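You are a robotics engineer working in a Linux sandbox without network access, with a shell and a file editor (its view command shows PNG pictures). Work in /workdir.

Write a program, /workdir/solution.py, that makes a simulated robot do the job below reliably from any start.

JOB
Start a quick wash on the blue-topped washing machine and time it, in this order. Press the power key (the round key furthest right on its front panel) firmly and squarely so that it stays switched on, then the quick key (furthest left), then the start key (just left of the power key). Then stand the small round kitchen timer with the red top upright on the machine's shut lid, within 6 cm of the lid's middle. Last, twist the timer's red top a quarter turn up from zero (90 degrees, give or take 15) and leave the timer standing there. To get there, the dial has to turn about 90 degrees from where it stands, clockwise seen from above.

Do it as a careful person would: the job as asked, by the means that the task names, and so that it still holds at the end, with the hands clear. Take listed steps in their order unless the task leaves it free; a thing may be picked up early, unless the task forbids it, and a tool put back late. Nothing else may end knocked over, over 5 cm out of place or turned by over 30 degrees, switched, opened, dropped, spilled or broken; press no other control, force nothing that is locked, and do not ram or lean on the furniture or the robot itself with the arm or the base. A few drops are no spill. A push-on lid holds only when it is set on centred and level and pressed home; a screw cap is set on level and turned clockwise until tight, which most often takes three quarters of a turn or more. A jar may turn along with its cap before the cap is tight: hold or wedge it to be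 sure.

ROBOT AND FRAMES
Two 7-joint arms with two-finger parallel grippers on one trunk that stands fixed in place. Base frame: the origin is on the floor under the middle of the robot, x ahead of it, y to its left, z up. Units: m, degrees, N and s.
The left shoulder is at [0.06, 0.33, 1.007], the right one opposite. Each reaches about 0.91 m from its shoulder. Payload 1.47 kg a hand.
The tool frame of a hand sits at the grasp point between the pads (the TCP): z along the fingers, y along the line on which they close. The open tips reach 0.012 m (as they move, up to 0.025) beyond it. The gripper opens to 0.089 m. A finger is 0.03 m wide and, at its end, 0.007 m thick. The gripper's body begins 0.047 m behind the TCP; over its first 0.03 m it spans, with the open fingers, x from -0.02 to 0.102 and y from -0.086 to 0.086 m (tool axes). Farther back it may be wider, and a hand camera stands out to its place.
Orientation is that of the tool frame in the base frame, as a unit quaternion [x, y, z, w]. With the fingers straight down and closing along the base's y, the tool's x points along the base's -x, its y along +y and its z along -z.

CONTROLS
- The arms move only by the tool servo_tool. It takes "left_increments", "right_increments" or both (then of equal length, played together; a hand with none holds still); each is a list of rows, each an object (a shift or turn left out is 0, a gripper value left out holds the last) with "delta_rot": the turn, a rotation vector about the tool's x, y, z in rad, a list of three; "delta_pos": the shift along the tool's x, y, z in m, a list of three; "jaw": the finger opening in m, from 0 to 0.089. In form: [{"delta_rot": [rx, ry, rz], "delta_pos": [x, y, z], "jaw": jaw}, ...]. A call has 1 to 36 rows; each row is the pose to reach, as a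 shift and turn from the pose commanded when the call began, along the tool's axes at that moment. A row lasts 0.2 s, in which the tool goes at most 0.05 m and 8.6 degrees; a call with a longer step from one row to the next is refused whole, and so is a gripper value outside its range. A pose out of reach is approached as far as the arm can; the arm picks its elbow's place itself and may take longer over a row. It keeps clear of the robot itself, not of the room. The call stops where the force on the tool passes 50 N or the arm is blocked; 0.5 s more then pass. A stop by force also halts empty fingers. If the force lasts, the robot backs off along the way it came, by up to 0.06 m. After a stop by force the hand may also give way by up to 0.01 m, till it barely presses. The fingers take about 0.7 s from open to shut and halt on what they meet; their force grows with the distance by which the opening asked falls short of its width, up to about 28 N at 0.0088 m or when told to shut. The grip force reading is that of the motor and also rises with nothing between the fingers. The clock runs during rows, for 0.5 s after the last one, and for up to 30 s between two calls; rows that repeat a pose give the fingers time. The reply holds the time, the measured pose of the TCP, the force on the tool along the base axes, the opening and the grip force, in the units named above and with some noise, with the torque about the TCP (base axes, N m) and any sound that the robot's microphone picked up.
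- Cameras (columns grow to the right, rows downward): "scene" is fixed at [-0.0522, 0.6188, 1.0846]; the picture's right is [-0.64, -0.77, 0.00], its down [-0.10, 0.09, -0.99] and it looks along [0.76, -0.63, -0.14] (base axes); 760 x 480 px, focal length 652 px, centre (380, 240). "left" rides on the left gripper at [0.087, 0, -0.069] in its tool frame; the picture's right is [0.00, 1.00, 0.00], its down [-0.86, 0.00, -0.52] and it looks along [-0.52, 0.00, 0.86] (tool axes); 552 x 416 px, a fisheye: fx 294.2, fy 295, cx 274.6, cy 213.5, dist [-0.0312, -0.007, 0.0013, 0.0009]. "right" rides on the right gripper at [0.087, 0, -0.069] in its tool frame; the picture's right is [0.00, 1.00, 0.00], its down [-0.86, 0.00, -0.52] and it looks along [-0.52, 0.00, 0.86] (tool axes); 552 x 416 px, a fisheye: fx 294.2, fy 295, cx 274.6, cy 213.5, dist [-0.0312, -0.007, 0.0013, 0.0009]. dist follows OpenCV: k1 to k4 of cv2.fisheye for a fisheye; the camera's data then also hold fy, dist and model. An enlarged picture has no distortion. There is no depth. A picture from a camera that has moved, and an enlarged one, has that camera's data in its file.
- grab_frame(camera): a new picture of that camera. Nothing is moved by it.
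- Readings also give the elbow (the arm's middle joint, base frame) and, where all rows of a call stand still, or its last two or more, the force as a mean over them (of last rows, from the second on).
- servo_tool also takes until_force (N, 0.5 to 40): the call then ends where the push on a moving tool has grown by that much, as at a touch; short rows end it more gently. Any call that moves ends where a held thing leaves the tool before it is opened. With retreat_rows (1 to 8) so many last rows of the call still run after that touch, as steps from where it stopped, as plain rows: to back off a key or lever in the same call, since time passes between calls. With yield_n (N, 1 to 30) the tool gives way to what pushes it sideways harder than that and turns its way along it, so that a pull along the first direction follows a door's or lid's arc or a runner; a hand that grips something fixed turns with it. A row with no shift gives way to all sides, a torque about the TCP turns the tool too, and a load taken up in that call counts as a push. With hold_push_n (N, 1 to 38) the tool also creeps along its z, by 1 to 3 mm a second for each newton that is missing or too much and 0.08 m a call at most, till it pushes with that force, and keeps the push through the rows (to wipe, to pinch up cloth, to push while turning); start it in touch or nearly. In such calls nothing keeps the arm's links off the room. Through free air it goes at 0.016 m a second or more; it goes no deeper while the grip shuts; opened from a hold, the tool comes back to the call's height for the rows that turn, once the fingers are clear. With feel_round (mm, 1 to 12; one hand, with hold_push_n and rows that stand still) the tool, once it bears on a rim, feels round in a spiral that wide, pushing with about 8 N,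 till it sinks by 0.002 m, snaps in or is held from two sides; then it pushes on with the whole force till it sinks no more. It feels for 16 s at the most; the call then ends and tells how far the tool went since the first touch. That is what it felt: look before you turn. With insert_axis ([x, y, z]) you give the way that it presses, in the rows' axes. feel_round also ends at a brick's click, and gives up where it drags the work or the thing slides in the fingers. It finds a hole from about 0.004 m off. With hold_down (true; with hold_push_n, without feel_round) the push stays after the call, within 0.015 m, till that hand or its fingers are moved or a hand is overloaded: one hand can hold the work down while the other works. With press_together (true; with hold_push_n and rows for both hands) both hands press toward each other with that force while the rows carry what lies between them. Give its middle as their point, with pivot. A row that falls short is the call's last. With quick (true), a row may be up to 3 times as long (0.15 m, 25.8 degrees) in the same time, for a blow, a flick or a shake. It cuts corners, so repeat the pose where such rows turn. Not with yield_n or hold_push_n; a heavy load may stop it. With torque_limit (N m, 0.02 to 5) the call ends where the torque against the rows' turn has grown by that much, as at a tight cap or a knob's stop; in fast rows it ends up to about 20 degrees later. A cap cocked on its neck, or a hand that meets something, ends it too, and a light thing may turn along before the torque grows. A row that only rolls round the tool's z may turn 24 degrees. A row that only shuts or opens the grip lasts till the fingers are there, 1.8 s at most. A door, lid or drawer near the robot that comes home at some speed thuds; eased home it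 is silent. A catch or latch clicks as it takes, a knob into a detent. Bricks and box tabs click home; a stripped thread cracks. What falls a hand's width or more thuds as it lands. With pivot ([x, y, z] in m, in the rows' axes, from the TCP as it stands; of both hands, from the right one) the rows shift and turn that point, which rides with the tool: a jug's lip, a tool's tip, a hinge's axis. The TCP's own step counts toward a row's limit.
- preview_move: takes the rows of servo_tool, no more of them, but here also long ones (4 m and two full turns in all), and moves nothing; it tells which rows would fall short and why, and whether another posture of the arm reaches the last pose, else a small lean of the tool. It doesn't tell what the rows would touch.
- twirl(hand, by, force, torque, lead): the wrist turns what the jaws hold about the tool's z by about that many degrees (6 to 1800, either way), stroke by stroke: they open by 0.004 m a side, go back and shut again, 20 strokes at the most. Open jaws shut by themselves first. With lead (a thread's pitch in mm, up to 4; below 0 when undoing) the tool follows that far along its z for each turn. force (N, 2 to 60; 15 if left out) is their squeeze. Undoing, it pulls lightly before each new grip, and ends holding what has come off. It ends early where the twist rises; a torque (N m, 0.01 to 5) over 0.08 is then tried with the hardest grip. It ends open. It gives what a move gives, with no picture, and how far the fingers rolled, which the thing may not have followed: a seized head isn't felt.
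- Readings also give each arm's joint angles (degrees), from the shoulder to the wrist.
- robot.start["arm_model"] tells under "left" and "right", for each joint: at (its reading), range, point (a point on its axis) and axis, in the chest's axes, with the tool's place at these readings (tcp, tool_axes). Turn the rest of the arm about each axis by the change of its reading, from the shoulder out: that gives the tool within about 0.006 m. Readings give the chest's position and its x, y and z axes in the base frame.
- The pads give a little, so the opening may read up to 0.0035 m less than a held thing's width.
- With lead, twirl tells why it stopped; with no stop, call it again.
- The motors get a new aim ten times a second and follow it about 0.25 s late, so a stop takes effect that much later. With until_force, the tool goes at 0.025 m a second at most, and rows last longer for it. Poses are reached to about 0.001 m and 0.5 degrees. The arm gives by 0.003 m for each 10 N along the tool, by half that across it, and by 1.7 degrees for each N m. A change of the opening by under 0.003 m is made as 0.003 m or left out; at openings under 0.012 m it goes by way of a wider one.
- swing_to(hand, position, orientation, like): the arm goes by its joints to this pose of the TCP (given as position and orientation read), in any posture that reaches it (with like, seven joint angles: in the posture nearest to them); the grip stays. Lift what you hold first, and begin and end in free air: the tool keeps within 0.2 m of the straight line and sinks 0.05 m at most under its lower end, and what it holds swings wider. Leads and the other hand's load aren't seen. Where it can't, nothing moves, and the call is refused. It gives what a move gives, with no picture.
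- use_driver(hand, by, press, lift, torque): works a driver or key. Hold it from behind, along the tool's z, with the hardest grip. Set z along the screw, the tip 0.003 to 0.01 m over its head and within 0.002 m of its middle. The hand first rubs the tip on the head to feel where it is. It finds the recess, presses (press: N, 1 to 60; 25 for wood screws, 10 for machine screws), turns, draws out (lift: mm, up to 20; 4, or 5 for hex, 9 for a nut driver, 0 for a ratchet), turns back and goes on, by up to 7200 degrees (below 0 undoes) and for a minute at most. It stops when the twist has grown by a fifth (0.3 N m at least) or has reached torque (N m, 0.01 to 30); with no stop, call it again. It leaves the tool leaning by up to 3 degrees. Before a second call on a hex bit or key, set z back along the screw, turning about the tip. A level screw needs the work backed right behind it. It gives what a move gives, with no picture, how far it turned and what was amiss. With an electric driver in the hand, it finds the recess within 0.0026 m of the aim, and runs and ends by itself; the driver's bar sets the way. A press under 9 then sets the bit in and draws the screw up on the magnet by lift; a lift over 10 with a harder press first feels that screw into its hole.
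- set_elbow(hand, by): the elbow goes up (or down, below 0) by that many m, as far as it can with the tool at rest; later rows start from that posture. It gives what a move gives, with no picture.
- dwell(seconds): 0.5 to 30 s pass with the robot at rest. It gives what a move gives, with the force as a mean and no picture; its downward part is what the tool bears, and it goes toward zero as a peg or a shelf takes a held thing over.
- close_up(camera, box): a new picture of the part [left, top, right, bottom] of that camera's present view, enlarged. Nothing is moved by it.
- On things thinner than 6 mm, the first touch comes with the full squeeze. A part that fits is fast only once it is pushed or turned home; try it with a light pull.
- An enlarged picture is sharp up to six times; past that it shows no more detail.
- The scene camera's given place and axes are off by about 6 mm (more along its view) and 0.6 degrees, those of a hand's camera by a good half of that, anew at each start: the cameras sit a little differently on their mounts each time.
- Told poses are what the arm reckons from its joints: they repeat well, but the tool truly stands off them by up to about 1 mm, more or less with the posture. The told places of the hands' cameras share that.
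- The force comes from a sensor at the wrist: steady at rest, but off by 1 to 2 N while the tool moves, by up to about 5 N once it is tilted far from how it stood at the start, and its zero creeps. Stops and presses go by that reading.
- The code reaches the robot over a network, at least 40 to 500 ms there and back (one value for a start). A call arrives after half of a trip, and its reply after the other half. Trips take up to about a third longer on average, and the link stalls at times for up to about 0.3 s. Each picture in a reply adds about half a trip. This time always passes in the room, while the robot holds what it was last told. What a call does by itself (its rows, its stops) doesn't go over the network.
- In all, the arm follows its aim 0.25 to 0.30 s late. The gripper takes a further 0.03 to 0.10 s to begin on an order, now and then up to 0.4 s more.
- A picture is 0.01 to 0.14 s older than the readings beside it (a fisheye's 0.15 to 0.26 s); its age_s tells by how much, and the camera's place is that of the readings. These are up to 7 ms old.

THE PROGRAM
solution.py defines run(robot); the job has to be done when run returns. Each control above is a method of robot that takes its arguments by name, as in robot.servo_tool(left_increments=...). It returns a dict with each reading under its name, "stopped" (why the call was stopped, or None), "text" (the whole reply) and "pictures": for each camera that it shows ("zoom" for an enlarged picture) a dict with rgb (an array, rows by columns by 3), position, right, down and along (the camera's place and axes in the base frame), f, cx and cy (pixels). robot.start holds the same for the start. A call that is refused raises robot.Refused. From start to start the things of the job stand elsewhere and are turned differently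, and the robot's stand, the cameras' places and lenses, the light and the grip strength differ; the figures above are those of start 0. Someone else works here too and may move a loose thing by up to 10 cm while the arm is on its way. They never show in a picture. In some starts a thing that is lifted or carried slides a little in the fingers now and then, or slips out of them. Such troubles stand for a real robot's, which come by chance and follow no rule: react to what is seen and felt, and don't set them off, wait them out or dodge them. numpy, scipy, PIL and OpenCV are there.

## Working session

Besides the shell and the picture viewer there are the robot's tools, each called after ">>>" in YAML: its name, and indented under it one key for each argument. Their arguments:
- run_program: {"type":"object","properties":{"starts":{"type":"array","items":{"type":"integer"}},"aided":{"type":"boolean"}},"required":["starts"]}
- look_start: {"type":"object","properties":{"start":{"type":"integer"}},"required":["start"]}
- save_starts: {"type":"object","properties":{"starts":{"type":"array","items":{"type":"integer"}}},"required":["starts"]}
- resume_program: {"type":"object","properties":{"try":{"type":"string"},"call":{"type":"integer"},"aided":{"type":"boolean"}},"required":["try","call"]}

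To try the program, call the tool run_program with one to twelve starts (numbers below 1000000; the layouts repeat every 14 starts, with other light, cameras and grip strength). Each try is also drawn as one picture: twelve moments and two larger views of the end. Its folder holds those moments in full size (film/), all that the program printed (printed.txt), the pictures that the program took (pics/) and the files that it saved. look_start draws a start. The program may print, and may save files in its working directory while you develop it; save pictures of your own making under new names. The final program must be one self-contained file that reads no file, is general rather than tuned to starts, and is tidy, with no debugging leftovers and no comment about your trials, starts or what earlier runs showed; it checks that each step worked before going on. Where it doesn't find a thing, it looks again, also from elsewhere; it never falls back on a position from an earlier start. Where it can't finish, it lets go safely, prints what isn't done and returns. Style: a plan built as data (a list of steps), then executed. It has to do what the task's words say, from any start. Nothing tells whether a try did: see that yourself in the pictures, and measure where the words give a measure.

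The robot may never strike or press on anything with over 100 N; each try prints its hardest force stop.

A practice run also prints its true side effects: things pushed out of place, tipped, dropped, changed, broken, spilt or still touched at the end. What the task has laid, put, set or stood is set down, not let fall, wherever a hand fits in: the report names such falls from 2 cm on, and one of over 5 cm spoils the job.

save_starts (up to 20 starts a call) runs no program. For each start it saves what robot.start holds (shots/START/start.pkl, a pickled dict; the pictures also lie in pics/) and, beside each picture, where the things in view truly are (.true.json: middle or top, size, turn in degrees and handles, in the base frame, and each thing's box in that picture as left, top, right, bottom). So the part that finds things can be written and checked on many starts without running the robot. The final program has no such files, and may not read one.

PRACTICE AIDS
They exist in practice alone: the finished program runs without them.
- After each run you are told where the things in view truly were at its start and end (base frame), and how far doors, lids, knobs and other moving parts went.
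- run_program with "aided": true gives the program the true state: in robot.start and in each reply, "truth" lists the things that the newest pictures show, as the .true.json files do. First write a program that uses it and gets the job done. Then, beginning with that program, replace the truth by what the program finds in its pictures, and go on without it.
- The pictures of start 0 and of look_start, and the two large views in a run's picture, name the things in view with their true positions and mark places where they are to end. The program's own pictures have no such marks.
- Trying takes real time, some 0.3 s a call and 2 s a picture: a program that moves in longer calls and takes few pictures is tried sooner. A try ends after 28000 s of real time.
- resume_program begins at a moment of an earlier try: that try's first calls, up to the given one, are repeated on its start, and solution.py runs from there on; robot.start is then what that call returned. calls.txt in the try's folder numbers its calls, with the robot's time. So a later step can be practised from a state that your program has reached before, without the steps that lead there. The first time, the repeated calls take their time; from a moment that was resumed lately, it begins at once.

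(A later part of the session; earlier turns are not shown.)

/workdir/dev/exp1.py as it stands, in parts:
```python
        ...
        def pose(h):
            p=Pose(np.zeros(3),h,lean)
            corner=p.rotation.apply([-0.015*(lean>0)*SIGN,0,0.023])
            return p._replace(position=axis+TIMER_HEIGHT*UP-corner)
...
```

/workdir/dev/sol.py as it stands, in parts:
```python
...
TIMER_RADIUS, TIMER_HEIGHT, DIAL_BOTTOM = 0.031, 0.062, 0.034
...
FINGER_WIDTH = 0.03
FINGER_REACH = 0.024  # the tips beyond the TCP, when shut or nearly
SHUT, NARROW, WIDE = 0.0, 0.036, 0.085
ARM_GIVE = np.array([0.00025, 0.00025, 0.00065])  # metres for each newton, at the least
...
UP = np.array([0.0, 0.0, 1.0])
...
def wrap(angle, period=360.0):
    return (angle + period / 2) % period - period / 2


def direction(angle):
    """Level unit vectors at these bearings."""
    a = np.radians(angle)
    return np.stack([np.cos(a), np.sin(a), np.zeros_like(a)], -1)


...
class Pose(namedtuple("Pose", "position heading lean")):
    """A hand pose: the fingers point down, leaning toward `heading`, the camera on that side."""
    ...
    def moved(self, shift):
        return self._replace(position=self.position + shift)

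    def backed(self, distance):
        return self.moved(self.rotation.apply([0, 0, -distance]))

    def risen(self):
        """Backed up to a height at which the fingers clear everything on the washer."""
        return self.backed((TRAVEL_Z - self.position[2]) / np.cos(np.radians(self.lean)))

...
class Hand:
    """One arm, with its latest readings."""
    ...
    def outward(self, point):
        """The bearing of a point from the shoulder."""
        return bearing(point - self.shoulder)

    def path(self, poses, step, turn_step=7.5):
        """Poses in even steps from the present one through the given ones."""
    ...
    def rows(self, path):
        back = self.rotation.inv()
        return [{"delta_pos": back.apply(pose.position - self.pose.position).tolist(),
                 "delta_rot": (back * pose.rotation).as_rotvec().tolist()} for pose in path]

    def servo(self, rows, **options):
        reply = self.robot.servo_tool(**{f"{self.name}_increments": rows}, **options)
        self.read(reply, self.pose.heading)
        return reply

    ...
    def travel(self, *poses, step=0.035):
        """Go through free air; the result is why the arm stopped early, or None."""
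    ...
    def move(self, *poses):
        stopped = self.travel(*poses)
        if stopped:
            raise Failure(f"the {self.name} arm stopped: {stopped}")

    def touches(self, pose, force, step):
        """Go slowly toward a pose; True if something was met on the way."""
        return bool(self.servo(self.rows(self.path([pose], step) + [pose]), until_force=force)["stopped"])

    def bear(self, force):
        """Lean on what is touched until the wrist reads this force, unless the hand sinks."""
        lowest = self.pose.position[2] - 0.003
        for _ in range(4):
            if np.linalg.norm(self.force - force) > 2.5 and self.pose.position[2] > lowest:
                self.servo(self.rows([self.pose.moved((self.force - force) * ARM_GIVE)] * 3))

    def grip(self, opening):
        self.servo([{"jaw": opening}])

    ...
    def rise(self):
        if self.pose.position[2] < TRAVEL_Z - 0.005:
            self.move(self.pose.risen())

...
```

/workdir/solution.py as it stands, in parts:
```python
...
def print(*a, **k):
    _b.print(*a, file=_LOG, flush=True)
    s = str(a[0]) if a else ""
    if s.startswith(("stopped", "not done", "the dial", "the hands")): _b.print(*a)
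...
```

```bash
cd /workdir/runs && grep -B9 -m3 "twist_dial" 014_start23/log.txt | cut -c1-230; echo; grep -B13 "twist_dial" 014_start13/log.txt | grep -E "#|twist|sight" | cut -c1-175; for s in 5 3 9 2; do echo == $s; grep -B12 "twist_dial" 014_start$s/log.txt | grep -E "until|n1[0-9] |twist" | cut -c1-150; done
```

```text
  #91 preview: right hand would fall short: row 1, 2, 3, 4, 5 (row 1: the arm is stretched; short by 0.027 m and 8.0 degrees; no clear posture reaches the last pose from here; it does w
 plan_stroke(,50.000,0.062) -> (([0.725, -0.072, 0.969],46.190,12.000),([0.725, -0.072, 0.969],-3.810,12.000)) 
  #93 t126.2 r n7   at[0.7195, -0.0761, 0.9942] F[-0.6, 0.2, -0.3] T-0.02 w0.0853/0.1 q[9, 44, 19, 55, -9, 72, -22] 
 sight_timer -> S([0.7243, -0.0717, 0.8799],0.28) TRUE [0.725, -0.069, 0.88] ptr 121.0 tilt 0 dial 0.1 err [-0.7 -2.7 -0.1]
  #96 t127.7 r n1 0.036  at[0.7197, -0.0763, 0.9948] F[-0.5, 0.3, 0.2] T-0.03 w0.0356/0.1 q[9, 44, 19, 55, -9, 72, -22] 
  #97 t129.0 r n3   at[0.7238, -0.0715, 0.9764] F[-0.5, 0.3, -0.2] T-0.03 w0.0356/0.0 q[10, 46, 19, 54, -9, 71, -22] 
  #98 t131.4 r n9  [('until_', 4)] at[0.7253, -0.0719, 0.964] F[-0.8, -0.6, 3.3] T0.01 w0.036/1.0 q[9, 45, 19, 58, -9, 67, -22] 
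  #99 t133.4 r n7   at[0.7255, -0.0714, 1.0005] F[-0.6, 0.1, 0.4] T-0.03 w0.0356/0.1 q[10, 46, 19, 50, -9, 74, -22] 
  #100 t134.7 r n1 0.085  at[0.7255, -0.0714, 1.0005] F[-0.6, 0.0, 0.3] T-0.03 w0.0848/0.0 q[10, 46, 19, 50, -9, 74, -22] 
 twist_dial(,50.000) -> 0.136 
--
  #110 preview: right hand would fall short: row 1, 2, 3, 4, 5 (row 1: the arm is stretched; short by 0.029 m and 9.0 degrees; no clear posture reaches the last pose from here; it does w
 plan_stroke(,50.000,0.062) -> (([0.725, -0.072, 0.969],46.203,12.000),([0.725, -0.072, 0.969],-3.797,12.000)) 
  #112 t143.1 r n7   at[0.7212, -0.0755, 0.9947] F[-0.5, 0.1, -0.1] T-0.03 w0.0848/0.1 q[8, 45, 22, 53, -11, 73, -22] 
 sight_timer -> S([0.7245, -0.0718, 0.8801],0.26) TRUE [0.725, -0.069, 0.88] ptr 120.0 tilt 0 dial 0.1 err [-0.5 -2.8  0.1]
  #115 t144.6 r n1 0.036  at[0.7213, -0.0758, 0.9951] F[-0.3, 0.3, 0.2] T-0.02 w0.0364/0.1 q[8, 45, 21, 53, -11, 73, -22] 
  #116 t145.9 r n3   at[0.7244, -0.0714, 0.9763] F[-0.3, 0.3, 0.2] T-0.02 w0.0364/0.1 q[9, 46, 21, 55, -11, 71, -21] 
  #117 t148.3 r n9  [('until_', 4)] at[0.725, -0.072, 0.9632] F[-0.5, 0.0, 2.8] T-0.01 w0.0364/0.2 q[8, 46, 21, 56, -11, 69, -21] 
  #118 t150.2 r n6   at[0.7239, -0.0721, 1.0004] F[-0.5, 0.2, 0.0] T-0.03 w0.0364/0.0 q[10, 46, 21, 50, -11, 75, -21] 
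  #119 t151.4 r n1 0.085  at[0.7239, -0.0722, 1.0003] F[-0.6, 0.0, 0.1] T-0.03 w0.0844/0.1 q[10, 46, 21, 50, -11, 75, -21] 
 twist_dial(,50.000) -> 0.360 
--
  #136 t165.2 r n9  [('until_', 4)] at[0.7251, -0.0719, 0.9636] F[-0.7, 0.1, 0.7] T-0.01 w0.0356/0.0 q[7, 46, 23, 57, -12, 68, -20] ["stopped in row 9 (right hand): the force on the tool changed by as much as was asked; the comman
  #137 t166.4 r n3   at[0.7251, -0.0708, 0.9629] F[-4.8, -1.2, 16.7] T-0.01 w0.0369/3.0 q[7, 45, 23, 58, -12, 67, -20] 
  #138 t168.2 r n3   at[0.7253, -0.0713, 0.9635] F[-3.5, -0.5, 21.7] T-0.01 w0.0348/6.0 q[7, 45, 23, 59, -12, 67, -20] 
  #139 t169.4 r n3   at[0.7252, -0.0712, 0.9634] F[-2.7, -0.4, 23.2] T-0.02 w0.0352/7.5 q[7, 45, 23, 59, -12, 66, -20] 
  #140 t170.7 r n3   at[0.7251, -0.0712, 0.9634] F[-1.4, 0.5, 25.1] T-0.03 w0.0356/8.0 q[7, 44, 23, 60, -12, 66, -20] 
  #141 t173.9 r n13   at[0.7243, -0.0698, 0.9638] F[-2.7, 0.2, 24.8] T0.07 w0.0344/5.0 q[18, 42, 9, 62, -14, 64, 32] 
  #142 t175.3 r n7   at[0.7235, -0.0722, 0.9717] F[-0.1, 0.3, 0.6] T-0.02 w0.0364/0.1 q[19, 44, 8, 57, -13, 69, 31] ['stopped in row 5 (right hand): the held thing left the tool; the commanded pose is now the measured one']
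  #143 t176.5 r n1 0.085  at[0.7233, -0.0722, 0.9712] F[-0.2, -0.2, 0.4] T0.0 w0.0848/0.2 q[19, 44, 8, 57, -13, 69, 31] 
  #144 t177.8 r n3   at[0.7183, -0.0716, 0.9954] F[-0.1, 0.2, 0.4] T-0.02 w0.0848/0.0 q[18, 42, 9, 56, -12, 71, 31] 
 twist_dial(,50.000) -> 49.647 

  #92 t127.3 r n8   at[0.6806, -0.1263, 0.9948] F[0.4, 0.5, 0.1] T0.0 w0.0846/0.1 q[7, 42, 21, 55, -14, 86, -19] 
 sight_timer -> S([0.6798, -0.1256, 0.8814],0.23) TRUE [0.681, -0.124, 0.88] ptr 83.0 tilt 0 dial 0.1 err [-1.2 -1.6  1.4]
  #95 t129.2 r n1 0.036  at[0.6804, -0.1262, 0.9948] F[0.1, 0.4, 0.1] T0.01 w0.0355/0.1 q[7, 42, 21, 55, -14, 86, -19] 
  #96 t130.4 r n3   at[0.6797, -0.1252, 0.974] F[0.2, 0.1, 0.0] T0.0 w0.0355/0.1 q[6, 41, 21, 60, -14, 82, -18] 
  #97 t132.6 r n10  [('until_', 4)] at[0.6801, -0.1255, 0.9656] F[-0.2, 0.6, 0.8] T0.01 w0.0359/0.1 q[6, 41, 21, 61, -14, 81, -18] ["stopped in row 8 (right hand): the force o
  #98 t133.9 r n3   at[0.6805, -0.1244, 0.9649] F[-4.6, -0.8, 17.5] T0.01 w0.0374/2.9 q[6, 40, 21, 63, -14, 79, -18] 
  #99 t135.2 r n3   at[0.6805, -0.1244, 0.9645] F[-4.7, -1.1, 23.2] T0.01 w0.0382/5.2 q[6, 40, 21, 64, -14, 78, -18] 
  #100 t136.4 r n3   at[0.6806, -0.1248, 0.9645] F[-0.4, 0.3, 23.9] T0.01 w0.0382/5.1 q[5, 39, 21, 64, -13, 77, -18] 
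  #101 t140.4 r n13   at[0.6804, -0.1244, 0.9657] F[-0.2, 1.0, 23.5] T0.09 w0.0339/4.9 q[11, 38, 12, 64, -8, 77, 29] 
  #102 t141.9 r n7   at[0.678, -0.1263, 0.9771] F[0.2, 0.2, -0.6] T0.01 w0.0359/0.1 q[12, 40, 12, 60, -8, 82, 29] ['stopped in row 5 (right hand): the held thing left the tool
  #103 t143.2 r n1 0.085  at[0.6781, -0.1262, 0.977] F[0.0, 0.4, -0.1] T0.01 w0.0842/0.0 q[12, 40, 12, 60, -8, 81, 29] 
  #104 t144.4 r n3   at[0.6783, -0.1262, 0.9951] F[0.2, 0.5, -0.2] T0.0 w0.0842/0.1 q[12, 40, 12, 56, -8, 85, 28] 
 twist_dial(,50.000) -> 49.833 
  #115 t153.4 r n8   at[0.6802, -0.1266, 0.9944] F[0.3, 0.2, 0.1] T0.0 w0.0842/0.0 q[7, 41, 21, 56, -13, 85, -20] 
 sight_timer -> S([0.6788, -0.1258, 0.8814],0.25) TRUE [0.68, -0.125, 0.88] ptr 83.0 tilt 0 dial 38.9 err [-1.2 -0.8  1.4]
  #118 t155.0 r n1 0.036  at[0.6801, -0.1266, 0.9947] F[0.0, 0.4, 0.0] T0.0 w0.0355/0.1 q[7, 41, 21, 56, -13, 85, -20] 
  #119 t156.3 r n3   at[0.6786, -0.1247, 0.9738] F[0.3, 0.4, 0.1] T0.0 w0.0355/0.1 q[7, 41, 20, 60, -13, 82, -18] 
  #120 t158.5 r n9  [('until_', 4)] at[0.6792, -0.1258, 0.9654] F[0.0, 0.6, 0.6] T0.01 w0.0359/0.1 q[6, 41, 20, 61, -13, 80, -19] ["stopped in row 8 (right hand): the force on
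  #121 t159.7 r n3   at[0.6794, -0.125, 0.9646] F[-3.9, -1.1, 18.8] T0.05 w0.0374/3.8 q[6, 40, 21, 63, -13, 78, -19] 
  #122 t161.0 r n3   at[0.6791, -0.1246, 0.9644] F[-3.6, -1.2, 22.3] T0.03 w0.0382/5.2 q[6, 39, 21, 64, -13, 78, -19] 
  #123 t164.3 r n3   at[0.6797, -0.1252, 0.9648] F[-0.9, -1.4, 25.5] T0.05 w0.0363/7.6 q[6, 39, 21, 64, -13, 77, -19] 
  #124 t166.4 r n13   at[0.6799, -0.1249, 0.9659] F[-0.1, -0.1, 2.2] T0.03 w0.0355/0.0 q[8, 38, 17, 65, -10, 77, 0] ['stopped in row 6 (right hand): the held thing left the to
  #125 t168.5 r n7   at[0.6798, -0.1249, 1.0041] F[0.1, 0.5, 0.0] T0.0 w0.0355/0.1 q[9, 39, 17, 57, -10, 84, -1] 
  #126 t169.7 r n1 0.085  at[0.6798, -0.1249, 1.004] F[0.1, 0.3, -0.1] T0.0 w0.0846/0.1 q[9, 39, 17, 57, -10, 84, -1] 
 twist_dial(,50.000) -> 19.553 
  #137 t178.6 r n8   at[0.6805, -0.1262, 0.9945] F[0.2, 0.5, 0.1] T0.0 w0.0846/0.1 q[6, 42, 24, 56, -16, 85, -16] 
 sight_timer -> S([0.6802, -0.1251, 0.8814],0.24) TRUE [0.681, -0.124, 0.88] ptr 82.0 tilt 0 dial 52.3 err [-0.8 -1.1  1.4]
  #140 t180.4 r n1 0.036  at[0.6804, -0.1261, 0.9947] F[0.2, 0.3, 0.2] T0.01 w0.0355/0.0 q[6, 42, 24, 56, -16, 85, -16] 
  #141 t181.7 r n3   at[0.68, -0.1249, 0.974] F[0.4, 0.4, 0.3] T0.02 w0.0355/0.0 q[5, 42, 24, 59, -15, 82, -16] 
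  #142 t184.0 r n10  [('until_', 4)] at[0.6803, -0.1248, 0.9656] F[-0.1, 0.7, 0.9] T0.02 w0.0359/0.1 q[5, 42, 23, 60, -15, 81, -15] ["stopped in row 8 (right hand): the force 
  #143 t185.3 r n3   at[0.6807, -0.1239, 0.9648] F[-3.9, -0.5, 18.1] T0.02 w0.0374/3.9 q[5, 40, 23, 63, -16, 79, -15] 
  #144 t186.5 r n3   at[0.681, -0.1244, 0.9646] F[-4.5, -1.3, 23.1] T0.03 w0.0382/5.3 q[4, 40, 24, 63, -15, 78, -15] 
  #145 t187.8 r n3   at[0.6808, -0.1243, 0.9645] F[-2.5, -0.4, 23.9] T0.02 w0.0386/5.6 q[4, 40, 24, 64, -15, 78, -15] 
  #146 t189.7 r n3   at[0.6806, -0.1241, 0.9642] F[0.1, 0.3, 25.3] T0.04 w0.0398/8.5 q[4, 40, 24, 64, -15, 77, -15] 
  #147 t192.4 r n12   at[0.6807, -0.1246, 0.9668] F[-1.2, 0.2, 4.0] T0.0 w0.0281/0.1 q[8, 38, 18, 65, -11, 77, 15] ['stopped in row 9 (right hand): the held thing left the too
  #148 t194.3 r n6   at[0.6815, -0.125, 1.004] F[0.1, 0.6, 0.1] T0.01 w0.0359/0.1 q[9, 40, 17, 56, -11, 84, 14] 
  #149 t195.6 r n1 0.085  at[0.6815, -0.125, 1.004] F[-0.1, 0.9, -0.2] T0.0 w0.085/0.0 q[9, 40, 17, 56, -11, 84, 14] 
 twist_dial(,45.185) -> 31.869 
  #160 t204.3 r n7   at[0.6812, -0.1256, 0.995] F[0.3, 0.3, 0.0] T0.01 w0.085/0.1 q[6, 42, 23, 55, -15, 86, -5] 
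 sight_timer -> S([0.6808, -0.1242, 0.8814],0.27) TRUE [0.682, -0.123, 0.88] ptr 81.0 tilt 0 dial 74.1 err [-1.2 -1.2  1.4]
  #163 t205.9 r n1 0.036  at[0.6812, -0.1255, 0.9949] F[0.0, 0.4, 0.1] T0.01 w0.0363/0.0 q[6, 42, 23, 55, -15, 86, -5] 
  #164 t207.2 r n3   at[0.6804, -0.1242, 0.9736] F[0.2, 0.7, 0.1] T0.01 w0.0363/0.1 q[5, 42, 23, 59, -15, 82, -4] 
  #165 t209.4 r n9  [('until_', 4)] at[0.6815, -0.1244, 0.9657] F[-0.1, 0.5, 1.0] T0.02 w0.0363/0.3 q[5, 42, 23, 60, -15, 81, -5] ["stopped in row 8 (right hand): the force on
  #166 t210.7 r n3   at[0.682, -0.1233, 0.9647] F[-4.1, -0.8, 17.6] T0.02 w0.0382/3.2 q[5, 41, 23, 62, -15, 79, -5] 
  #167 t212.0 r n3   at[0.682, -0.1241, 0.9644] F[-3.1, -1.0, 22.8] T0.04 w0.0394/4.7 q[4, 40, 23, 63, -15, 78, -5] 
  #168 t214.1 r n3   at[0.6822, -0.1238, 0.9653] F[-2.6, 0.5, 25.3] T0.04 w0.0347/17.3 q[4, 40, 23, 63, -15, 78, -5] 
  #169 t215.4 r n3   at[0.6822, -0.1243, 0.965] F[1.6, 0.2, 23.8] T-0.03 w0.0359/12.2 q[4, 40, 23, 64, -15, 77, -5] 
  #170 t217.8 r n6   at[0.6812, -0.1233, 0.9659] F[-1.2, 0.9, 23.9] T0.01 w0.0328/11.6 q[8, 39, 18, 64, -13, 77, 18] 
  #171 t219.3 r n7   at[0.6797, -0.125, 0.9754] F[0.6, 0.6, -0.1] T0.01 w0.0374/0.6 q[8, 40, 18, 60, -12, 81, 17] ['stopped in row 5 (right hand): the held thing left the tool
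  #172 t220.6 r n1 0.085  at[0.6795, -0.1248, 0.9753] F[0.2, 0.6, -0.2] T0.01 w0.085/0.1 q[8, 40, 18, 60, -12, 81, 17] 
  #173 t221.8 r n3   at[0.6795, -0.125, 0.9947] F[0.2, 0.8, 0.0] T0.01 w0.085/0.0 q[8, 41, 18, 56, -12, 85, 16] 
 twist_dial(,22.999) -> 22.880 
== 5
  #140 t190.0 r n9  [('until_', 4)] at[0.7328, -0.0766, 0.9672] F[-0.5, -0.1, 0.5] T0.0 w0.0369/0.7 q[12, 47, 14, 52, -5, 71, -24] ["stopped in row 9 
  #145 t199.8 r n13   at[0.7327, -0.0756, 0.9675] F[-1.6, -0.8, 25.0] T0.06 w0.0346/4.9 q[22, 44, 1, 57, -6, 67, 28] 
 twist_dial(,50.000) -> 49.595 
  #165 t220.2 r n9  [('until_', 4)] at[0.7325, -0.0779, 0.9675] F[-0.6, -0.5, 0.9] T0.02 w0.0365/0.1 q[13, 46, 11, 53, -4, 70, -23] ["stopped in row 8
  #170 t231.1 r n12   at[0.731, -0.0765, 0.9679] F[-6.3, -2.1, 26.8] T0.02 w0.0323/11.1 q[23, 44, -2, 57, -5, 67, 27] 
 twist_dial(,48.293) -> 47.859 
== 3
  #103 t163.7 r n9  [('until_', 4)] at[0.7834, -0.0776, 0.9694] F[-0.4, -0.2, 0.7] T0.0 w0.0355/0.1 q[7, 53, 22, 47, -8, 62, -24] ["stopped in row 8 (
  #108 t173.7 r n13   at[0.7831, -0.076, 0.9692] F[-3.5, -1.6, 24.0] T0.1 w0.034/6.4 q[22, 49, 1, 53, -14, 58, 33] 
 twist_dial(,50.000) -> 49.859 
  #129 t196.2 r n10  [('until_', 4)] at[0.7834, -0.0784, 0.9692] F[-1.0, -0.2, 1.3] T0.01 w0.0355/0.2 q[8, 52, 19, 48, -6, 62, -24] ["stopped in row 8
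  #134 t206.2 r n12   at[0.7835, -0.0767, 0.9694] F[-2.9, -1.6, 23.4] T0.09 w0.0337/6.0 q[22, 49, 0, 53, -12, 58, 30] 
 twist_dial(,47.412) -> 46.812 
== 9
  #98 t129.9 r n10  [('until_', 4)] at[0.7285, -0.0767, 0.9673] F[-0.2, -0.7, 0.6] T0.02 w0.0355/0.1 q[10, 46, 17, 55, -8, 70, -23] ["stopped in row 9
  #103 t138.7 r n13   at[0.7273, -0.0747, 0.9671] F[-3.5, -0.7, 25.1] T0.11 w0.034/5.5 q[20, 44, 4, 58, -8, 67, 29] 
 twist_dial(,50.000) -> 49.628 
  #123 t155.8 r n9  [('until_', 4)] at[0.7279, -0.0784, 0.9671] F[-0.2, -0.3, 0.5] T0.02 w0.0364/0.6 q[11, 45, 16, 56, -7, 69, -22] ["stopped in row 8
  #128 t165.4 r n13   at[0.7256, -0.0768, 0.9676] F[-5.9, -0.7, 24.7] T-0.08 w0.0329/10.9 q[21, 42, 3, 60, -8, 66, 28] 
 twist_dial(,48.389) -> 47.929 
== 2
  #89 t123.5 r n10  [('until_', 4)] at[0.5366, -0.5736, 0.9657] F[-0.2, 0.2, 1.0] T0.0 w0.036/0.3 q[-36, 13, 10, 101, -2, 66, -24] ["stopped in row 8 
  #93 t132.2 r n13   at[0.5394, -0.5735, 0.9646] F[0.6, 0.1, 22.8] T0.15 w0.0393/5.6 q[-31, 12, 4, 102, -1, 64, 26] 
 twist_dial(,50.000) -> 50.090 
  #112 t152.6 r n9  [('until_', 4)] at[0.5358, -0.5729, 0.9657] F[-0.2, 0.0, 0.8] T0.01 w0.0357/0.2 q[-32, 12, 5, 102, -1, 66, -24] ["stopped in row 7
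  #115 t160.3 r n13   at[0.5389, -0.5734, 0.966] F[-2.1, 2.0, 25.1] T-0.01 w0.0345/4.2 q[-26, 12, 0, 103, 0, 64, 25] 
 twist_dial(,50.000) -> 49.719 
  #134 t181.1 r n10  [('until_', 4)] at[0.5381, -0.5729, 0.9658] F[-0.2, 0.0, 0.5] T0.01 w0.036/0.1 q[-29, 13, 3, 101, 0, 66, -6] ["stopped in row 8 (
 twist_dial(,12.638) -> 12.411 
```

```bash
cd /workdir/runs && for s in 23 9 5 13; do echo == $s; grep -E "until_', (3|12)|mount_error" 014_start$s/log.txt | cut -c1-130; done; grep -E "until_', (3|12)" -h 01[12]_start*/printed.txt | grep -E "', 3\)" | cut -c1-110; cd 014_start23; ls pics/*_right.png | tail -32 | tr '\n' ' '; grep -n -E "grab|close" calls.txt | sed -n 28,40p
```

```text
== 23
 mount_error((pic,pic,pic),(0.727,-0.077,7.125)) -> [0.003, 0.002, -0.004] 
  #22 t38.5 r n19  [('until_', 12)] at[0.5427, -0.2502, 0.9375] F[-0.1, 0.3, 0.4] T0.0 w0.0/22.9 q[9, 5, 1, 116, 0, 59, 2] ['a tou
  #32 t51.6 r n19  [('until_', 12)] at[0.5009, 0.0451, 0.9357] F[0.1, 0.2, -0.3] T0.0 w0.0/23.0 q[28, 23, 15, 93, -6, 65, 36] ['a 
  #42 t64.2 r n19  [('until_', 12)] at[0.5313, -0.1645, 0.9369] F[-0.1, 0.1, -0.2] T-0.01 w0.0/22.3 q[13, 7, 6, 113, -1, 60, 12] [
 mount_error((pic,pic,pic),(0.726,-0.073,7.875)) -> [-0.003, -0.0, 0.002] 
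  #74 t106.8 l n34  [('until_', 3)] at[0.7298, -0.072, 0.9394] F[0.7, 0.2, 2.0] T-0.09 w0.0612/27.3 q[38, 43, -10, 74, 13, 28, -8]
== 9
 mount_error((pic,pic,pic),(0.723,-0.077,7.125)) -> [0.001, 0.004, 0.002] 
  #22 t37.2 r n18  [('until_', 12)] at[0.5407, -0.2482, 0.9393] F[0.3, -0.2, -0.1] T-0.01 w0.0/16.6 q[10, 5, -1, 116, 0, 59, 2] ['
  #32 t50.0 r n19  [('until_', 12)] at[0.5017, 0.0455, 0.9387] F[0.4, 0.2, -0.7] T0.0 w0.0/16.2 q[30, 23, 13, 92, -6, 66, 36] ['a 
  #42 t62.2 r n19  [('until_', 12)] at[0.5309, -0.1645, 0.9387] F[0.0, -0.1, -0.4] T-0.01 w0.0/16.5 q[14, 7, 5, 113, 0, 60, 12] ['
 mount_error((pic,pic,pic),(0.725,-0.075,7.625)) -> [0.002, 0.003, 0.008] 
  #74 t105.5 l n33  [('until_', 3)] at[0.729, -0.0741, 0.9227] F[-0.3, -0.1, 0.7] T0.02 w0.0616/19.4 q[38, 44, -10, 75, 14, 26, -8
== 5
 mount_error((pic,pic,pic),(0.731,-0.076,7.875)) -> [0.002, -0.002, 0.005] 
  #22 t41.6 r n19  [('until_', 12)] at[0.5408, -0.2485, 0.9392] F[0.1, -0.2, -0.2] T0.0 w0.0/16.0 q[11, 5, -2, 116, 0, 59, 2] ['a 
  #32 t56.3 r n19  [('until_', 12)] at[0.5042, 0.0443, 0.9394] F[0.0, -0.2, 0.3] T-0.02 w0.0/16.6 q[30, 23, 12, 92, -5, 66, 36] ['
  #42 t70.3 r n19  [('until_', 12)] at[0.5314, -0.1638, 0.9396] F[0.0, -0.1, -0.4] T-0.01 w0.0/16.1 q[15, 7, 4, 113, -1, 59, 13] [
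 mount_error((pic,pic,pic),(0.728,-0.076,7.125)) -> [0.001, 0.003, 0.004] 
  #74 t117.5 l n34  [('until_', 3)] at[0.7338, -0.075, 0.9393] F[-0.5, -0.3, 1.2] T0.06 w0.0616/20.3 q[27, 44, 6, 72, -8, 29, 5] [
== 13
 mount_error((pic,pic,pic),(0.680,-0.117,7.500)) -> [0.001, 0.002, -0.003] 
  #22 t38.1 r n19  [('until_', 12)] at[0.4912, -0.2982, 0.9392] F[-0.3, 0.5, -0.1] T0.0 w0.0/16.8 q[5, -5, -1, 127, 0, 58, -4] ['a
  #32 t51.2 r n19  [('until_', 12)] at[0.4519, -0.0046, 0.9394] F[0.0, 0.2, -0.1] T0.0 w0.0/17.2 q[21, 9, 19, 111, -3, 60, 34] ['a
  #42 t63.7 r n18  [('until_', 12)] at[0.4809, -0.2149, 0.9392] F[0.4, 0.1, -0.3] T0.01 w0.0/17.2 q[9, -4, 6, 127, 0, 58, 7] ['a t
 mount_error((pic,pic,pic),(0.676,-0.124,7.750)) -> [-0.006, -0.001, 0.003] 
  #74 t107.4 l n33  [('until_', 3)] at[0.6799, -0.1233, 0.922] F[1.8, 0.0, -1.4] T-0.07 w0.0616/21.3 q[38, 41, -3, 81, 3, 23, -2] 
  #67 t102.0 r n33  [('until_', 3)] at[0.5358, -0.5701, 0.9213] F[0.9, -0.6, 1.9] T0.02 w0.0621/20.8 q[-26, 0,
  #74 t127.4 l n32  [('until_', 3)] at[0.7824, -0.0749, 0.921] F[0.7, -0.8, 0.4] T0.04 w0.0611/28.0 q[26, 58, 
  #86 t127.4 l n33  [('until_', 3)] at[0.7347, -0.0752, 0.9215] F[-0.4, -0.5, 0.3] T0.07 w0.0619/19.5 q[35, 45
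  #74 t123.0 l n33  [('until_', 3)] at[0.7317, -0.0726, 0.9226] F[-1.2, -0.5, 1.1] T0.09 w0.0619/21.6 q[17, 46
  #74 t136.5 l n33  [('until_', 3)] at[0.7317, -0.0736, 0.9262] F[0.3, -0.1, 0.5] T0.02 w0.0612/27.3 q[22, 45,
  #74 t104.5 l n33  [('until_', 3)] at[0.6806, -0.0755, 0.9385] F[0.0, -0.6, 1.1] T-0.01 w0.0615/27.9 q[35, 34
  #74 t111.6 l n33  [('until_', 3)] at[0.6831, -0.1254, 0.9209] F[0.4, -0.4, 0.6] T0.01 w0.0616/27.6 q[31, 42,
  #74 t107.9 l n33  [('until_', 3)] at[0.6805, -0.1236, 0.9222] F[1.6, 0.1, -1.2] T-0.1 w0.062/20.7 q[40, 41, 
  #68 t91.3 r n33  [('until_', 3)] at[0.5343, -0.5703, 0.9229] F[0.1, -0.3, 0.2] T0.01 w0.0621/28.6 q[-42, 0, 
  #74 t104.3 l n33  [('until_', 3)] at[0.6807, -0.0734, 0.9215] F[0.2, 0.6, 0.1] T-0.05 w0.0619/27.7 q[49, 37,
  #156 t182.9 r n33  [('until_', 3)] at[0.6807, -0.0721, 0.9231] F[-0.3, 0.2, 0.0] T-0.01 w0.0615/27.5 q[29, 2
  #69 t99.0 r n33  [('until_', 3)] at[0.5025, -0.5321, 0.9229] F[0.4, -0.1, -0.3] T0.02 w0.0621/26.1 q[-42, -8
  #114 t136.0 l n34  [('until_', 3)] at[0.7314, -0.0737, 0.9405] F[0.5, -0.7, 0.7] T0.04 w0.0612/19.9 q[29, 43
pics/022_right.png pics/031_right.png pics/034_right.png pics/043_right.png pics/046_right.png pics/055_right.png pics/098_right.png pics/103_right.png pics/107_right.png pics/112_right.png pics/124_right.png pics/128_right.png pics/134_right.png pics/145_right.png pics/149_right.png pics/155_right.png pics/173_right.png pics/177_right.png pics/182_right.png pics/193_right.png pics/197_right.png pics/203_right.png pics/214_right.png pics/218_right.png pics/223_right.png pics/234_right.png pics/238_right.png pics/243_right.png pics/254_right.png pics/258_right.png pics/264_right.png pics/274_right.png 66:66 91.2 s close_up
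69:69 96.6 s grab_frame
70:70 96.8 s close_up
81:81 118.4 s grab_frame
82:82 118.5 s close_up
85:85 120.6 s grab_frame
86:86 120.8 s close_up
89:89 123.5 s grab_frame
90:90 123.7 s close_up
94:94 126.2 s grab_frame
95:95 126.4 s close_up
104:104 137.8 s grab_frame
105:105 137.9 s close_up
```

```bash
cd /workdir/dev && cat > exp2.py <<'E'

def truth(robot):
    T={}
    for t in robot.grab_frame(camera="right").get("truth") or []: T[t["name"]]=t
    t=T["kitchen timer"]; return np.array(t["centre"])-[0,0,.017], t["yaw"], T["dial"]["now"], t["tilt"]
def run(robot):
    hand=Hand(robot,"right")
    hand.move(hand.pose.moved(0.01*UP))
    k=0
    for opening,force,lean,off in product((0.024,0.030),(20,25),LEANS,(0,0.002)):
        foot,yaw,dial,_=truth(robot)
        angle=50 if dial<100 else -50
        k+=1
        out=hand.outward(foot)
        tips = FINGER_REACH * np.cos(np.radians(lean)) + FINGER_WIDTH / 2 * np.sin(np.radians(lean))
        first,last=[Pose(foot+off*direction(k*100.)+(TIMER_HEIGHT+tips)*UP,out+s*angle/2,lean) for s in (1,-1)]
        hand.move(first.risen()); hand.grip(opening); hand.move(first.moved(0.008*UP))
        un=hand.force
        hand.touches(first.moved(-0.014*UP),4,0.002)
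        dz=hand.pose.position[2]-first.position[2]
        hand.bear(un+force*UP)
        f0=hand.force; p0=hand.pose; w0=hand.width
        r=hand.servo(hand.rows(hand.path([hand.pose._replace(heading=last.heading)], 0.01, 4.0)))
        f1=hand.force; turned=p0.heading-hand.pose.heading
        hand.travel(hand.pose.moved(0.04 * UP), step=0.01); hand.grip(WIDE); hand.rise()
        foot2,yaw2,dial2,tilt=truth(robot)
        print((opening,force,lean,off),f"dz {dz*1000:.1f} F{f0[2]}->{f1[2]} w{w0}->{r['right_width']} hand {turned:.0f} dial {dial2-dial:.0f} body {wrap(yaw2-yaw):.0f} sh {np.linalg.norm(foot2-foot)*1000:.0f}",'STOP' if r['stopped'] else '')
LEANS=(0,12,22)
E
cat sol.py exp2.py > ../solution.py; sed -n 90,94p ../runs/014_start13/calls.txt
```

```text
90 124.6 s close_up
91 125.0 s preview_move
92 127.3 s servo_tool
93 127.4 s grab_frame
94 127.6 s close_up
```

>>> resume_program:
  try: "014_start13"
  call: 92
  aided: true

```text
start 13: the program ran to its end; ended at 567 s after 317 calls; force stops 0; side effects: none; picture: runs/015_start13/film.png
truly, at the start (base frame, m): washer power key middle [0.492, -0.301, 0.865], slid to -0.0 (shut 0.0, open 0.002); washer quick key middle [0.453, -0.003, 0.865], slid to -0.0 (shut 0.0, open 0.002); washer start key middle [0.481, -0.216, 0.865], slid to -0.0 (shut 0.0, open 0.002); kitchen timer middle [0.742, 0.199, 0.87], turned -171.0 degrees; washing machine middle [0.677, -0.125, 0.446], turned -83.0 degrees; dial middle [0.742, 0.199, 0.901], turned to 0.0 degrees (shut 0.0, open 355.0); fried fish piece middle [0.645, 0.348, 0.884], turned -90.0 degrees
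truly, at the end (base frame, m): washer power key middle [0.492, -0.301, 0.865], slid to -0.0 (shut 0.0, open 0.002); washer quick key middle [0.453, -0.003, 0.865], slid to -0.0 (shut 0.0, open 0.002); washer start key middle [0.481, -0.216, 0.865], slid to -0.0 (shut 0.0, open 0.002); kitchen timer middle [0.626, -0.121, 0.897], turned 148.0 degrees; washing machine middle [0.677, -0.125, 0.446], turned -83.0 degrees; dial middle [0.626, -0.121, 0.928], turned to 81.3 degrees (shut 0.0, open 355.0); washer lid middle [0.7, -0.122, 0.873], turned to -0.0 degrees (shut 0.0, open 92.0); washer cord middle [0.946, 0.024, 1.075]; fried fish piece middle [0.645, 0.348, 0.884], turned -90.0 degrees; prawn cracker packet middle [0.702, 0.474, 1.281], turned -165.0 degrees; leftovers bowl middle [0.667, 0.348, 0.885], turned -87.0 degrees; fried fish piece middle [0.668, 0.348, 0.873], turned -91.0 degrees; ladle middle [0.747, 0.388, 1.038], turned -83.0 degrees; fried fish piece middle [0.687, 0.348, 0.885], turned -92.0 degrees; sweets packet middle [0.779, 0.367, 1.247], turned -83.0 degrees; bamboo basket middle [0.757, 0.556, 1.249], turned -83.0 degrees
truly, parts that move: washer power key slides from 0 (shut) to 2 (open) mm: -0 at the start, -0 to -0 on the way, -0 at the end; washer quick key slides from 0 (shut) to 2 (open) mm: -0 at the start, -0 to -0 on the way, -0 at the end; washer start key slides from 0 (shut) to 2 (open) mm: -0 at the start, -0 to -0 on the way, -0 at the end; dial turns from 0 (shut) to 355 (open) degrees: 0 at the start, 0 to 146.2 on the way, 81.3 at the end; washer lid turns from 0 (shut) to 92 (open) degrees: -0 at the start, -0 to -0 on the way, -0 at the end; washer drum turns from 0 (shut) to 360 (open) degrees: 1077.2 at the start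, 1077.2 to 1077.2 on the way, 1077.2 at the end
(0.024, 20, 0, 0) dz 1.1 F19.5->18.6 w0.025->0.0254 hand 50 dial 17 body -6 sh 5 
(0.024, 20, 0, 0.002) dz 1.1 F18.5->18.0 w0.025->0.0254 hand 50 dial 12 body -4 sh 4 
(0.024, 20, 12, 0) dz 0.7 F19.8->18.9 w0.0246->0.025 hand 50 dial 8 body -5 sh 6 
(0.024, 20, 12, 0.002) dz 0.9 F19.2->17.6 w0.0254->0.0254 hand 50 dial 3 body -8 sh 6 
(0.024, 20, 22, 0) dz 0.6 F18.6->17.3 w0.0254->0.0254 hand 50 dial 4 body -6 sh 6 
(0.024, 20, 22, 0.002) dz 0.8 F18.8->17.3 w0.0246->0.0246 hand 50 dial 4 body -3 sh 3 
(0.024, 25, 0, 0) dz 0.8 F24.4->24.3 w0.0257->0.0257 hand 50 dial 49 body 0 sh 2 
(0.024, 25, 0, 0.002) dz 0.9 F23.4->23.3 w0.0254->0.0254 hand 50 dial 48 body -2 sh 3 
(0.024, 25, 12, 0) dz 0.8 F24.3->24.6 w0.0257->0.0257 hand -49 dial -48 body 0 sh 1 
(0.024, 25, 12, 0.002) dz 0.8 F24.7->22.8 w0.0254->0.0261 hand 50 dial 11 body 0 sh 7 
(0.024, 25, 22, 0) dz 0.7 F24.2->23.0 w0.0257->0.0257 hand -50 dial -31 body 0 sh 4 
(0.024, 25, 22, 0.002) dz 0.6 F23.6->22.6 w0.025->0.025 hand 49 dial 37 body -1 sh 4 
(0.03, 20, 0, 0) dz 0.6 F18.7->17.2 w0.0312->0.032 hand -50 dial -22 body 0 sh 3 
(0.03, 20, 0, 0.002) dz 0.7 F19.5->17.1 w0.032->0.0324 hand 50 dial 20 body 0 sh 5 
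(0.03, 20, 12, 0) dz 0.1 F19.6->1.9 w0.032->0.03 hand -49 dial -24 body 8 sh 4 STOP
(0.03, 20, 12, 0.002) dz 0.4 F19.2->19.5 w0.032->0.0324 hand 50 dial 45 body 0 sh 0 
(0.03, 20, 22, 0) dz 0.7 F19.2->18.7 w0.0312->0.032 hand -50 dial -22 body -1 sh 2 
(0.03, 20, 22, 0.002) dz 0.5 F19.4->18.5 w0.0316->0.0316 hand -50 dial -20 body 7 sh 4 
(0.03, 25, 0, 0) dz 0.7 F23.4->24.5 w0.0324->0.0328 hand 50 dial 48 body -1 sh 2 
(0.03, 25, 0, 0.002) dz 0.7 F24.0->24.6 w0.032->0.0324 hand -50 dial -50 body 0 sh 1 
(0.03, 25, 12, 0) dz 0.2 F25.3->25.0 w0.032->0.032 hand 50 dial 47 body 0 sh 2 
(0.03, 25, 12, 0.002) dz 0.6 F24.6->26.0 w0.032->0.0324 hand -50 dial -50 body -2 sh 1 
(0.03, 25, 22, 0) dz 0.4 F24.8->23.5 w0.032->0.0316 hand 50 dial 43 body 0 sh 2 
(0.03, 25, 22, 0.002) dz 0.5 F25.0->24.6 w0.0316->0.0312 hand -50 dial -49 body -1 sh 3
```

```bash
cd /workdir/dev && sed -i 's/product((0.024,0.030),(20,25),LEANS,(0,0.002))/product((0.030,0.034),(30,),LEANS,(0,0.003))/; s/^LEANS=.*/LEANS=(12,22,32)/' exp2.py && cat sol.py exp2.py > ../solution.py && sed -n 91,95p ../runs/014_start23/calls.txt && cp ../solution.py /tmp/exp_a.py
```

```text
91 124.0 s preview_move
92 124.1 s preview_move
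93 126.2 s servo_tool
94 126.2 s grab_frame
95 126.4 s close_up
```

>>> resume_program:
  try: "014_start23"
  call: 93
  aided: true

```text
start 23: the program ran to its end; ended at 365 s after 168 calls; force stops 1, the hardest at 50 N; side effects: none; picture: runs/016_start23/film.png
truly, at the start (base frame, m): washer power key middle [0.542, -0.251, 0.865], slid to -0.0 (shut 0.0, open 0.002); washer quick key middle [0.503, 0.047, 0.865], slid to -0.0 (shut 0.0, open 0.002); washer start key middle [0.531, -0.166, 0.865], slid to -0.0 (shut 0.0, open 0.002); kitchen timer middle [0.773, 0.265, 0.87], turned -158.0 degrees; washing machine middle [0.727, -0.075, 0.446], turned -83.0 degrees; dial middle [0.773, 0.265, 0.901], turned to 0.0 degrees (shut 0.0, open 355.0)
truly, at the end (base frame, m): washer power key middle [0.542, -0.251, 0.865], slid to -0.0 (shut 0.0, open 0.002); washer quick key middle [0.503, 0.047, 0.865], slid to -0.0 (shut 0.0, open 0.002); washer start key middle [0.531, -0.166, 0.865], slid to -0.0 (shut 0.0, open 0.002); kitchen timer middle [0.711, -0.072, 0.897], turned -151.0 degrees; washing machine middle [0.727, -0.075, 0.446], turned -83.0 degrees; dial middle [0.711, -0.072, 0.928], turned to 81.4 degrees (shut 0.0, open 355.0); washer lid middle [0.75, -0.072, 0.873], turned to -0.0 degrees (shut 0.0, open 92.0); washer cord middle [0.996, 0.074, 1.075]; fried fish piece middle [0.695, 0.398, 0.884], turned -90.0 degrees; leftovers bowl middle [0.717, 0.397, 0.885], turned -87.0 degrees; fried fish piece middle [0.718, 0.398, 0.873], turned -91.0 degrees; prawn cracker packet middle [0.752, 0.524, 1.281], turned -165.0 degrees; fried fish piece middle [0.737, 0.398, 0.885], turned -92.0 degrees
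truly, parts that move: washer power key slides from 0 (shut) to 2 (open) mm: -0 at the start, -0 to -0 on the way, -0 at the end; washer quick key slides from 0 (shut) to 2 (open) mm: -0 at the start, -0 to -0 on the way, -0 at the end; washer start key slides from 0 (shut) to 2 (open) mm: -0 at the start, -0 to -0 on the way, -0 at the end; dial turns from 0 (shut) to 355 (open) degrees: 0 at the start, 0 to 144.3 on the way, 81.4 at the end; washer lid turns from 0 (shut) to 92 (open) degrees: -0 at the start, -0 to -0 on the way, -0 at the end
(0.03, 30, 12, 0) dz -3.4 F29.6->3.1 w0.0296->0.0264 hand 50 dial 47 body 0 sh 2 STOP
(0.03, 30, 12, 0.003) dz -3.8 F29.0->28.2 w0.0296->0.0296 hand 50 dial 48 body 1 sh 2 
(0.03, 30, 22, 0) dz -2.9 F29.5->28.5 w0.0281->0.0276 hand 50 dial 48 body 0 sh 2 
(0.03, 30, 22, 0.003) dz -2.9 F28.5->28.4 w0.0272->0.0272 hand -50 dial -51 body 0 sh 1 
(0.03, 30, 32, 0) dz -2.7 F29.5->28.3 w0.0272->0.0268 hand 49 dial 48 body -1 sh 4 
(0.03, 30, 32, 0.003) dz -3.1 F29.1->28.3 w0.0288->0.0288 hand -49 dial -49 body 0 sh 4 
(0.034, 30, 12, 0) dz -4.2 F29.1->28.8 w0.0324->0.0324 hand 50 dial 48 body -1 sh 1 
(0.034, 30, 12, 0.003) dz -3.3 F31.3->30.7 w0.0328->0.032 hand -49 dial -50 body 0 sh 3 
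(0.034, 30, 22, 0) dz -3.5 F29.2->28.9 w0.0332->0.0332 hand 49 dial 48 body -1 sh 2 
(0.034, 30, 22, 0.003) dz -3.5 F29.0->28.7 w0.0328->0.0335 hand -50 dial -50 body 1 sh 0 
(0.034, 30, 32, 0) dz -3.3 F28.5->27.1 w0.0324->0.032 hand 50 dial 49 body -1 sh 3 
(0.034, 30, 32, 0.003) dz -2.9 F28.2->29.1 w0.0328->0.0332 hand -50 dial -54 body 0 sh 1
```

```bash
cd /workdir/dev && sed -i 's/^LEANS=.*/LEANS=(0,12,32)/' exp2.py && cat sol.py exp2.py > ../solution.py
```

```text
(no output)
```

>>> resume_program:
  try: "014_start13"
  call: 92
  aided: true

```text
start 13: the program ran to its end; ended at 380 s after 168 calls; force stops 0; side effects: none; picture: runs/017_start13/film.png
truly, at the start (base frame, m): washer power key middle [0.492, -0.301, 0.865], slid to -0.0 (shut 0.0, open 0.002); washer quick key middle [0.453, -0.003, 0.865], slid to -0.0 (shut 0.0, open 0.002); washer start key middle [0.481, -0.216, 0.865], slid to -0.0 (shut 0.0, open 0.002); kitchen timer middle [0.742, 0.199, 0.87], turned -171.0 degrees; washing machine middle [0.677, -0.125, 0.446], turned -83.0 degrees; dial middle [0.742, 0.199, 0.901], turned to 0.0 degrees (shut 0.0, open 355.0); fried fish piece middle [0.645, 0.348, 0.884], turned -90.0 degrees
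truly, at the end (base frame, m): washer power key middle [0.492, -0.301, 0.865], slid to -0.0 (shut 0.0, open 0.002); washer quick key middle [0.453, -0.003, 0.865], slid to -0.0 (shut 0.0, open 0.002); washer start key middle [0.481, -0.216, 0.865], slid to -0.0 (shut 0.0, open 0.002); kitchen timer middle [0.671, -0.136, 0.897], turned 178.0 degrees; washing machine middle [0.677, -0.125, 0.446], turned -83.0 degrees; dial middle [0.671, -0.136, 0.928], turned to 110.3 degrees (shut 0.0, open 355.0); washer lid middle [0.7, -0.122, 0.873], turned to -0.0 degrees (shut 0.0, open 92.0); washer cord middle [0.946, 0.024, 1.075]; fried fish piece middle [0.645, 0.348, 0.884], turned -90.0 degrees; leftovers bowl middle [0.667, 0.348, 0.885], turned -87.0 degrees; fried fish piece middle [0.668, 0.348, 0.873], turned -91.0 degrees; ladle middle [0.747, 0.388, 1.038], turned -83.0 degrees; fried fish piece middle [0.687, 0.348, 0.885], turned -92.0 degrees; sweets packet middle [0.779, 0.367, 1.247], turned -83.0 degrees; bamboo basket middle [0.757, 0.556, 1.249], turned -83.0 degrees; pebble tile middle [0.714, 0.304, 0.848], turned -84.0 degrees
truly, parts that move: washer power key slides from 0 (shut) to 2 (open) mm: -0 at the start, -0 to -0 on the way, -0 at the end; washer quick key slides from 0 (shut) to 2 (open) mm: -0 at the start, -0 to -0 on the way, -0 at the end; washer start key slides from 0 (shut) to 2 (open) mm: -0 at the start, -0 to -0 on the way, -0 at the end; dial turns from 0 (shut) to 355 (open) degrees: 0 at the start, 0 to 144.4 on the way, 110.3 at the end; washer lid turns from 0 (shut) to 92 (open) degrees: -0 at the start, -0 to -0 on the way, -0 at the end
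(0.03, 30, 0, 0) dz 0.8 F29.1->29.2 w0.0324->0.0324 hand 49 dial 48 body -1 sh 2 
(0.03, 30, 0, 0.003) dz 0.8 F28.9->27.5 w0.0324->0.0316 hand 49 dial 42 body 0 sh 0 
(0.03, 30, 12, 0) dz 0.1 F28.1->29.3 w0.0339->0.0285 hand 49 dial 48 body 1 sh 1 
(0.03, 30, 12, 0.003) dz 0.3 F30.8->28.0 w0.0339->0.0363 hand -51 dial -36 body 1 sh 1 
(0.03, 30, 32, 0) dz 0.4 F28.6->32.3 w0.0324->0.0331 hand -49 dial -48 body 0 sh 1 
(0.03, 30, 32, 0.003) dz 0.4 F29.3->24.7 w0.032->0.0312 hand 48 dial 45 body -1 sh 1 
(0.034, 30, 0, 0) dz 0.1 F28.3->27.1 w0.0402->0.0402 hand 50 dial 46 body -1 sh 1 
(0.034, 30, 0, 0.003) dz 0.5 F28.7->28.9 w0.0406->0.0394 hand -50 dial -44 body 0 sh 1 
(0.034, 30, 12, 0) dz -0.8 F30.0->30.1 w0.0359->0.0335 hand 50 dial 42 body 1 sh 1 
(0.034, 30, 12, 0.003) dz 0.2 F32.5->31.2 w0.0331->0.0304 hand -50 dial -47 body 0 sh 0 
(0.034, 30, 32, 0) dz 0.1 F27.9->27.1 w0.0394->0.0347 hand 50 dial 40 body -1 sh 4 
(0.034, 30, 32, 0.003) dz 0.3 F26.9->28.0 w0.0331->0.0394 hand -50 dial -25 body 6 sh 7
```

```bash
cd /workdir/dev && cat > exp3.py <<'E'

def truth(robot):
    T={}
    for t in robot.grab_frame(camera="right").get("truth") or []: T[t["name"]]=t
    t=T["kitchen timer"]; return np.array(t["centre"])-[0,0,.017], t["yaw"], T["dial"]["now"], t["tilt"]
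def run(robot):
    hand=Hand(robot,"right")
    hand.move(hand.pose.moved(0.01*UP))
    k=0
    for force,ramp,lean,tip in product((16,19),(0,0.003),LEANS,(0.042,0.048)):
        foot,yaw,dial,_=truth(robot)
        angle=50 if dial<200 else -50
        k+=1
        out=hand.outward(foot)
        tips = 0.019 * np.cos(np.radians(lean)) + FINGER_WIDTH / 2 * np.sin(np.radians(lean))
        first,last=[Pose(foot+0.0015*direction(k*100.)+(tip+tips)*UP,out+s*angle/2,lean) for s in (1,-1)]
        hand.move(first.risen()); hand.move(first.backed(0.01),first)
        un=hand.force
        hand.grip(SHUT)
        z0=hand.pose.position[2]
        for _ in range(4):
            if np.linalg.norm(hand.force-un-force*UP)>2 and hand.pose.position[2]>z0-0.001:
                hand.servo(hand.rows([hand.pose.moved((hand.force-un-force*UP)*ARM_GIVE)]*3))
        f0=hand.force; p0=hand.pose
        r=hand.servo(hand.rows(hand.path([hand.pose.moved(-ramp*UP)._replace(heading=last.heading)], 0.01, 4.0)))
        f1=hand.force; turned=p0.heading-hand.pose.heading; z1=hand.pose.position[2]
        hand.bear(un); hand.grip(WIDE); hand.rise()
        foot2,yaw2,dial2,tilt=truth(robot)
        print((force,ramp,lean,tip),f"sink {(z0-p0.position[2])*1000:.1f}->{(z0-z1)*1000:.1f} F{f0[2]-un[2]:.1f}->{f1[2]-un[2]:.1f} g{r['right_finger_force']} hand {turned:.0f} dial {dial2-dial:.0f} body {wrap(yaw2-yaw):.0f} sh {np.linalg.norm(foot2-foot)*1000:.0f}",'STOP' if r['stopped'] else '')
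LEANS=(0,22)
E
cat sol.py exp3.py > ../solution.py
```

```text
(no output)
```

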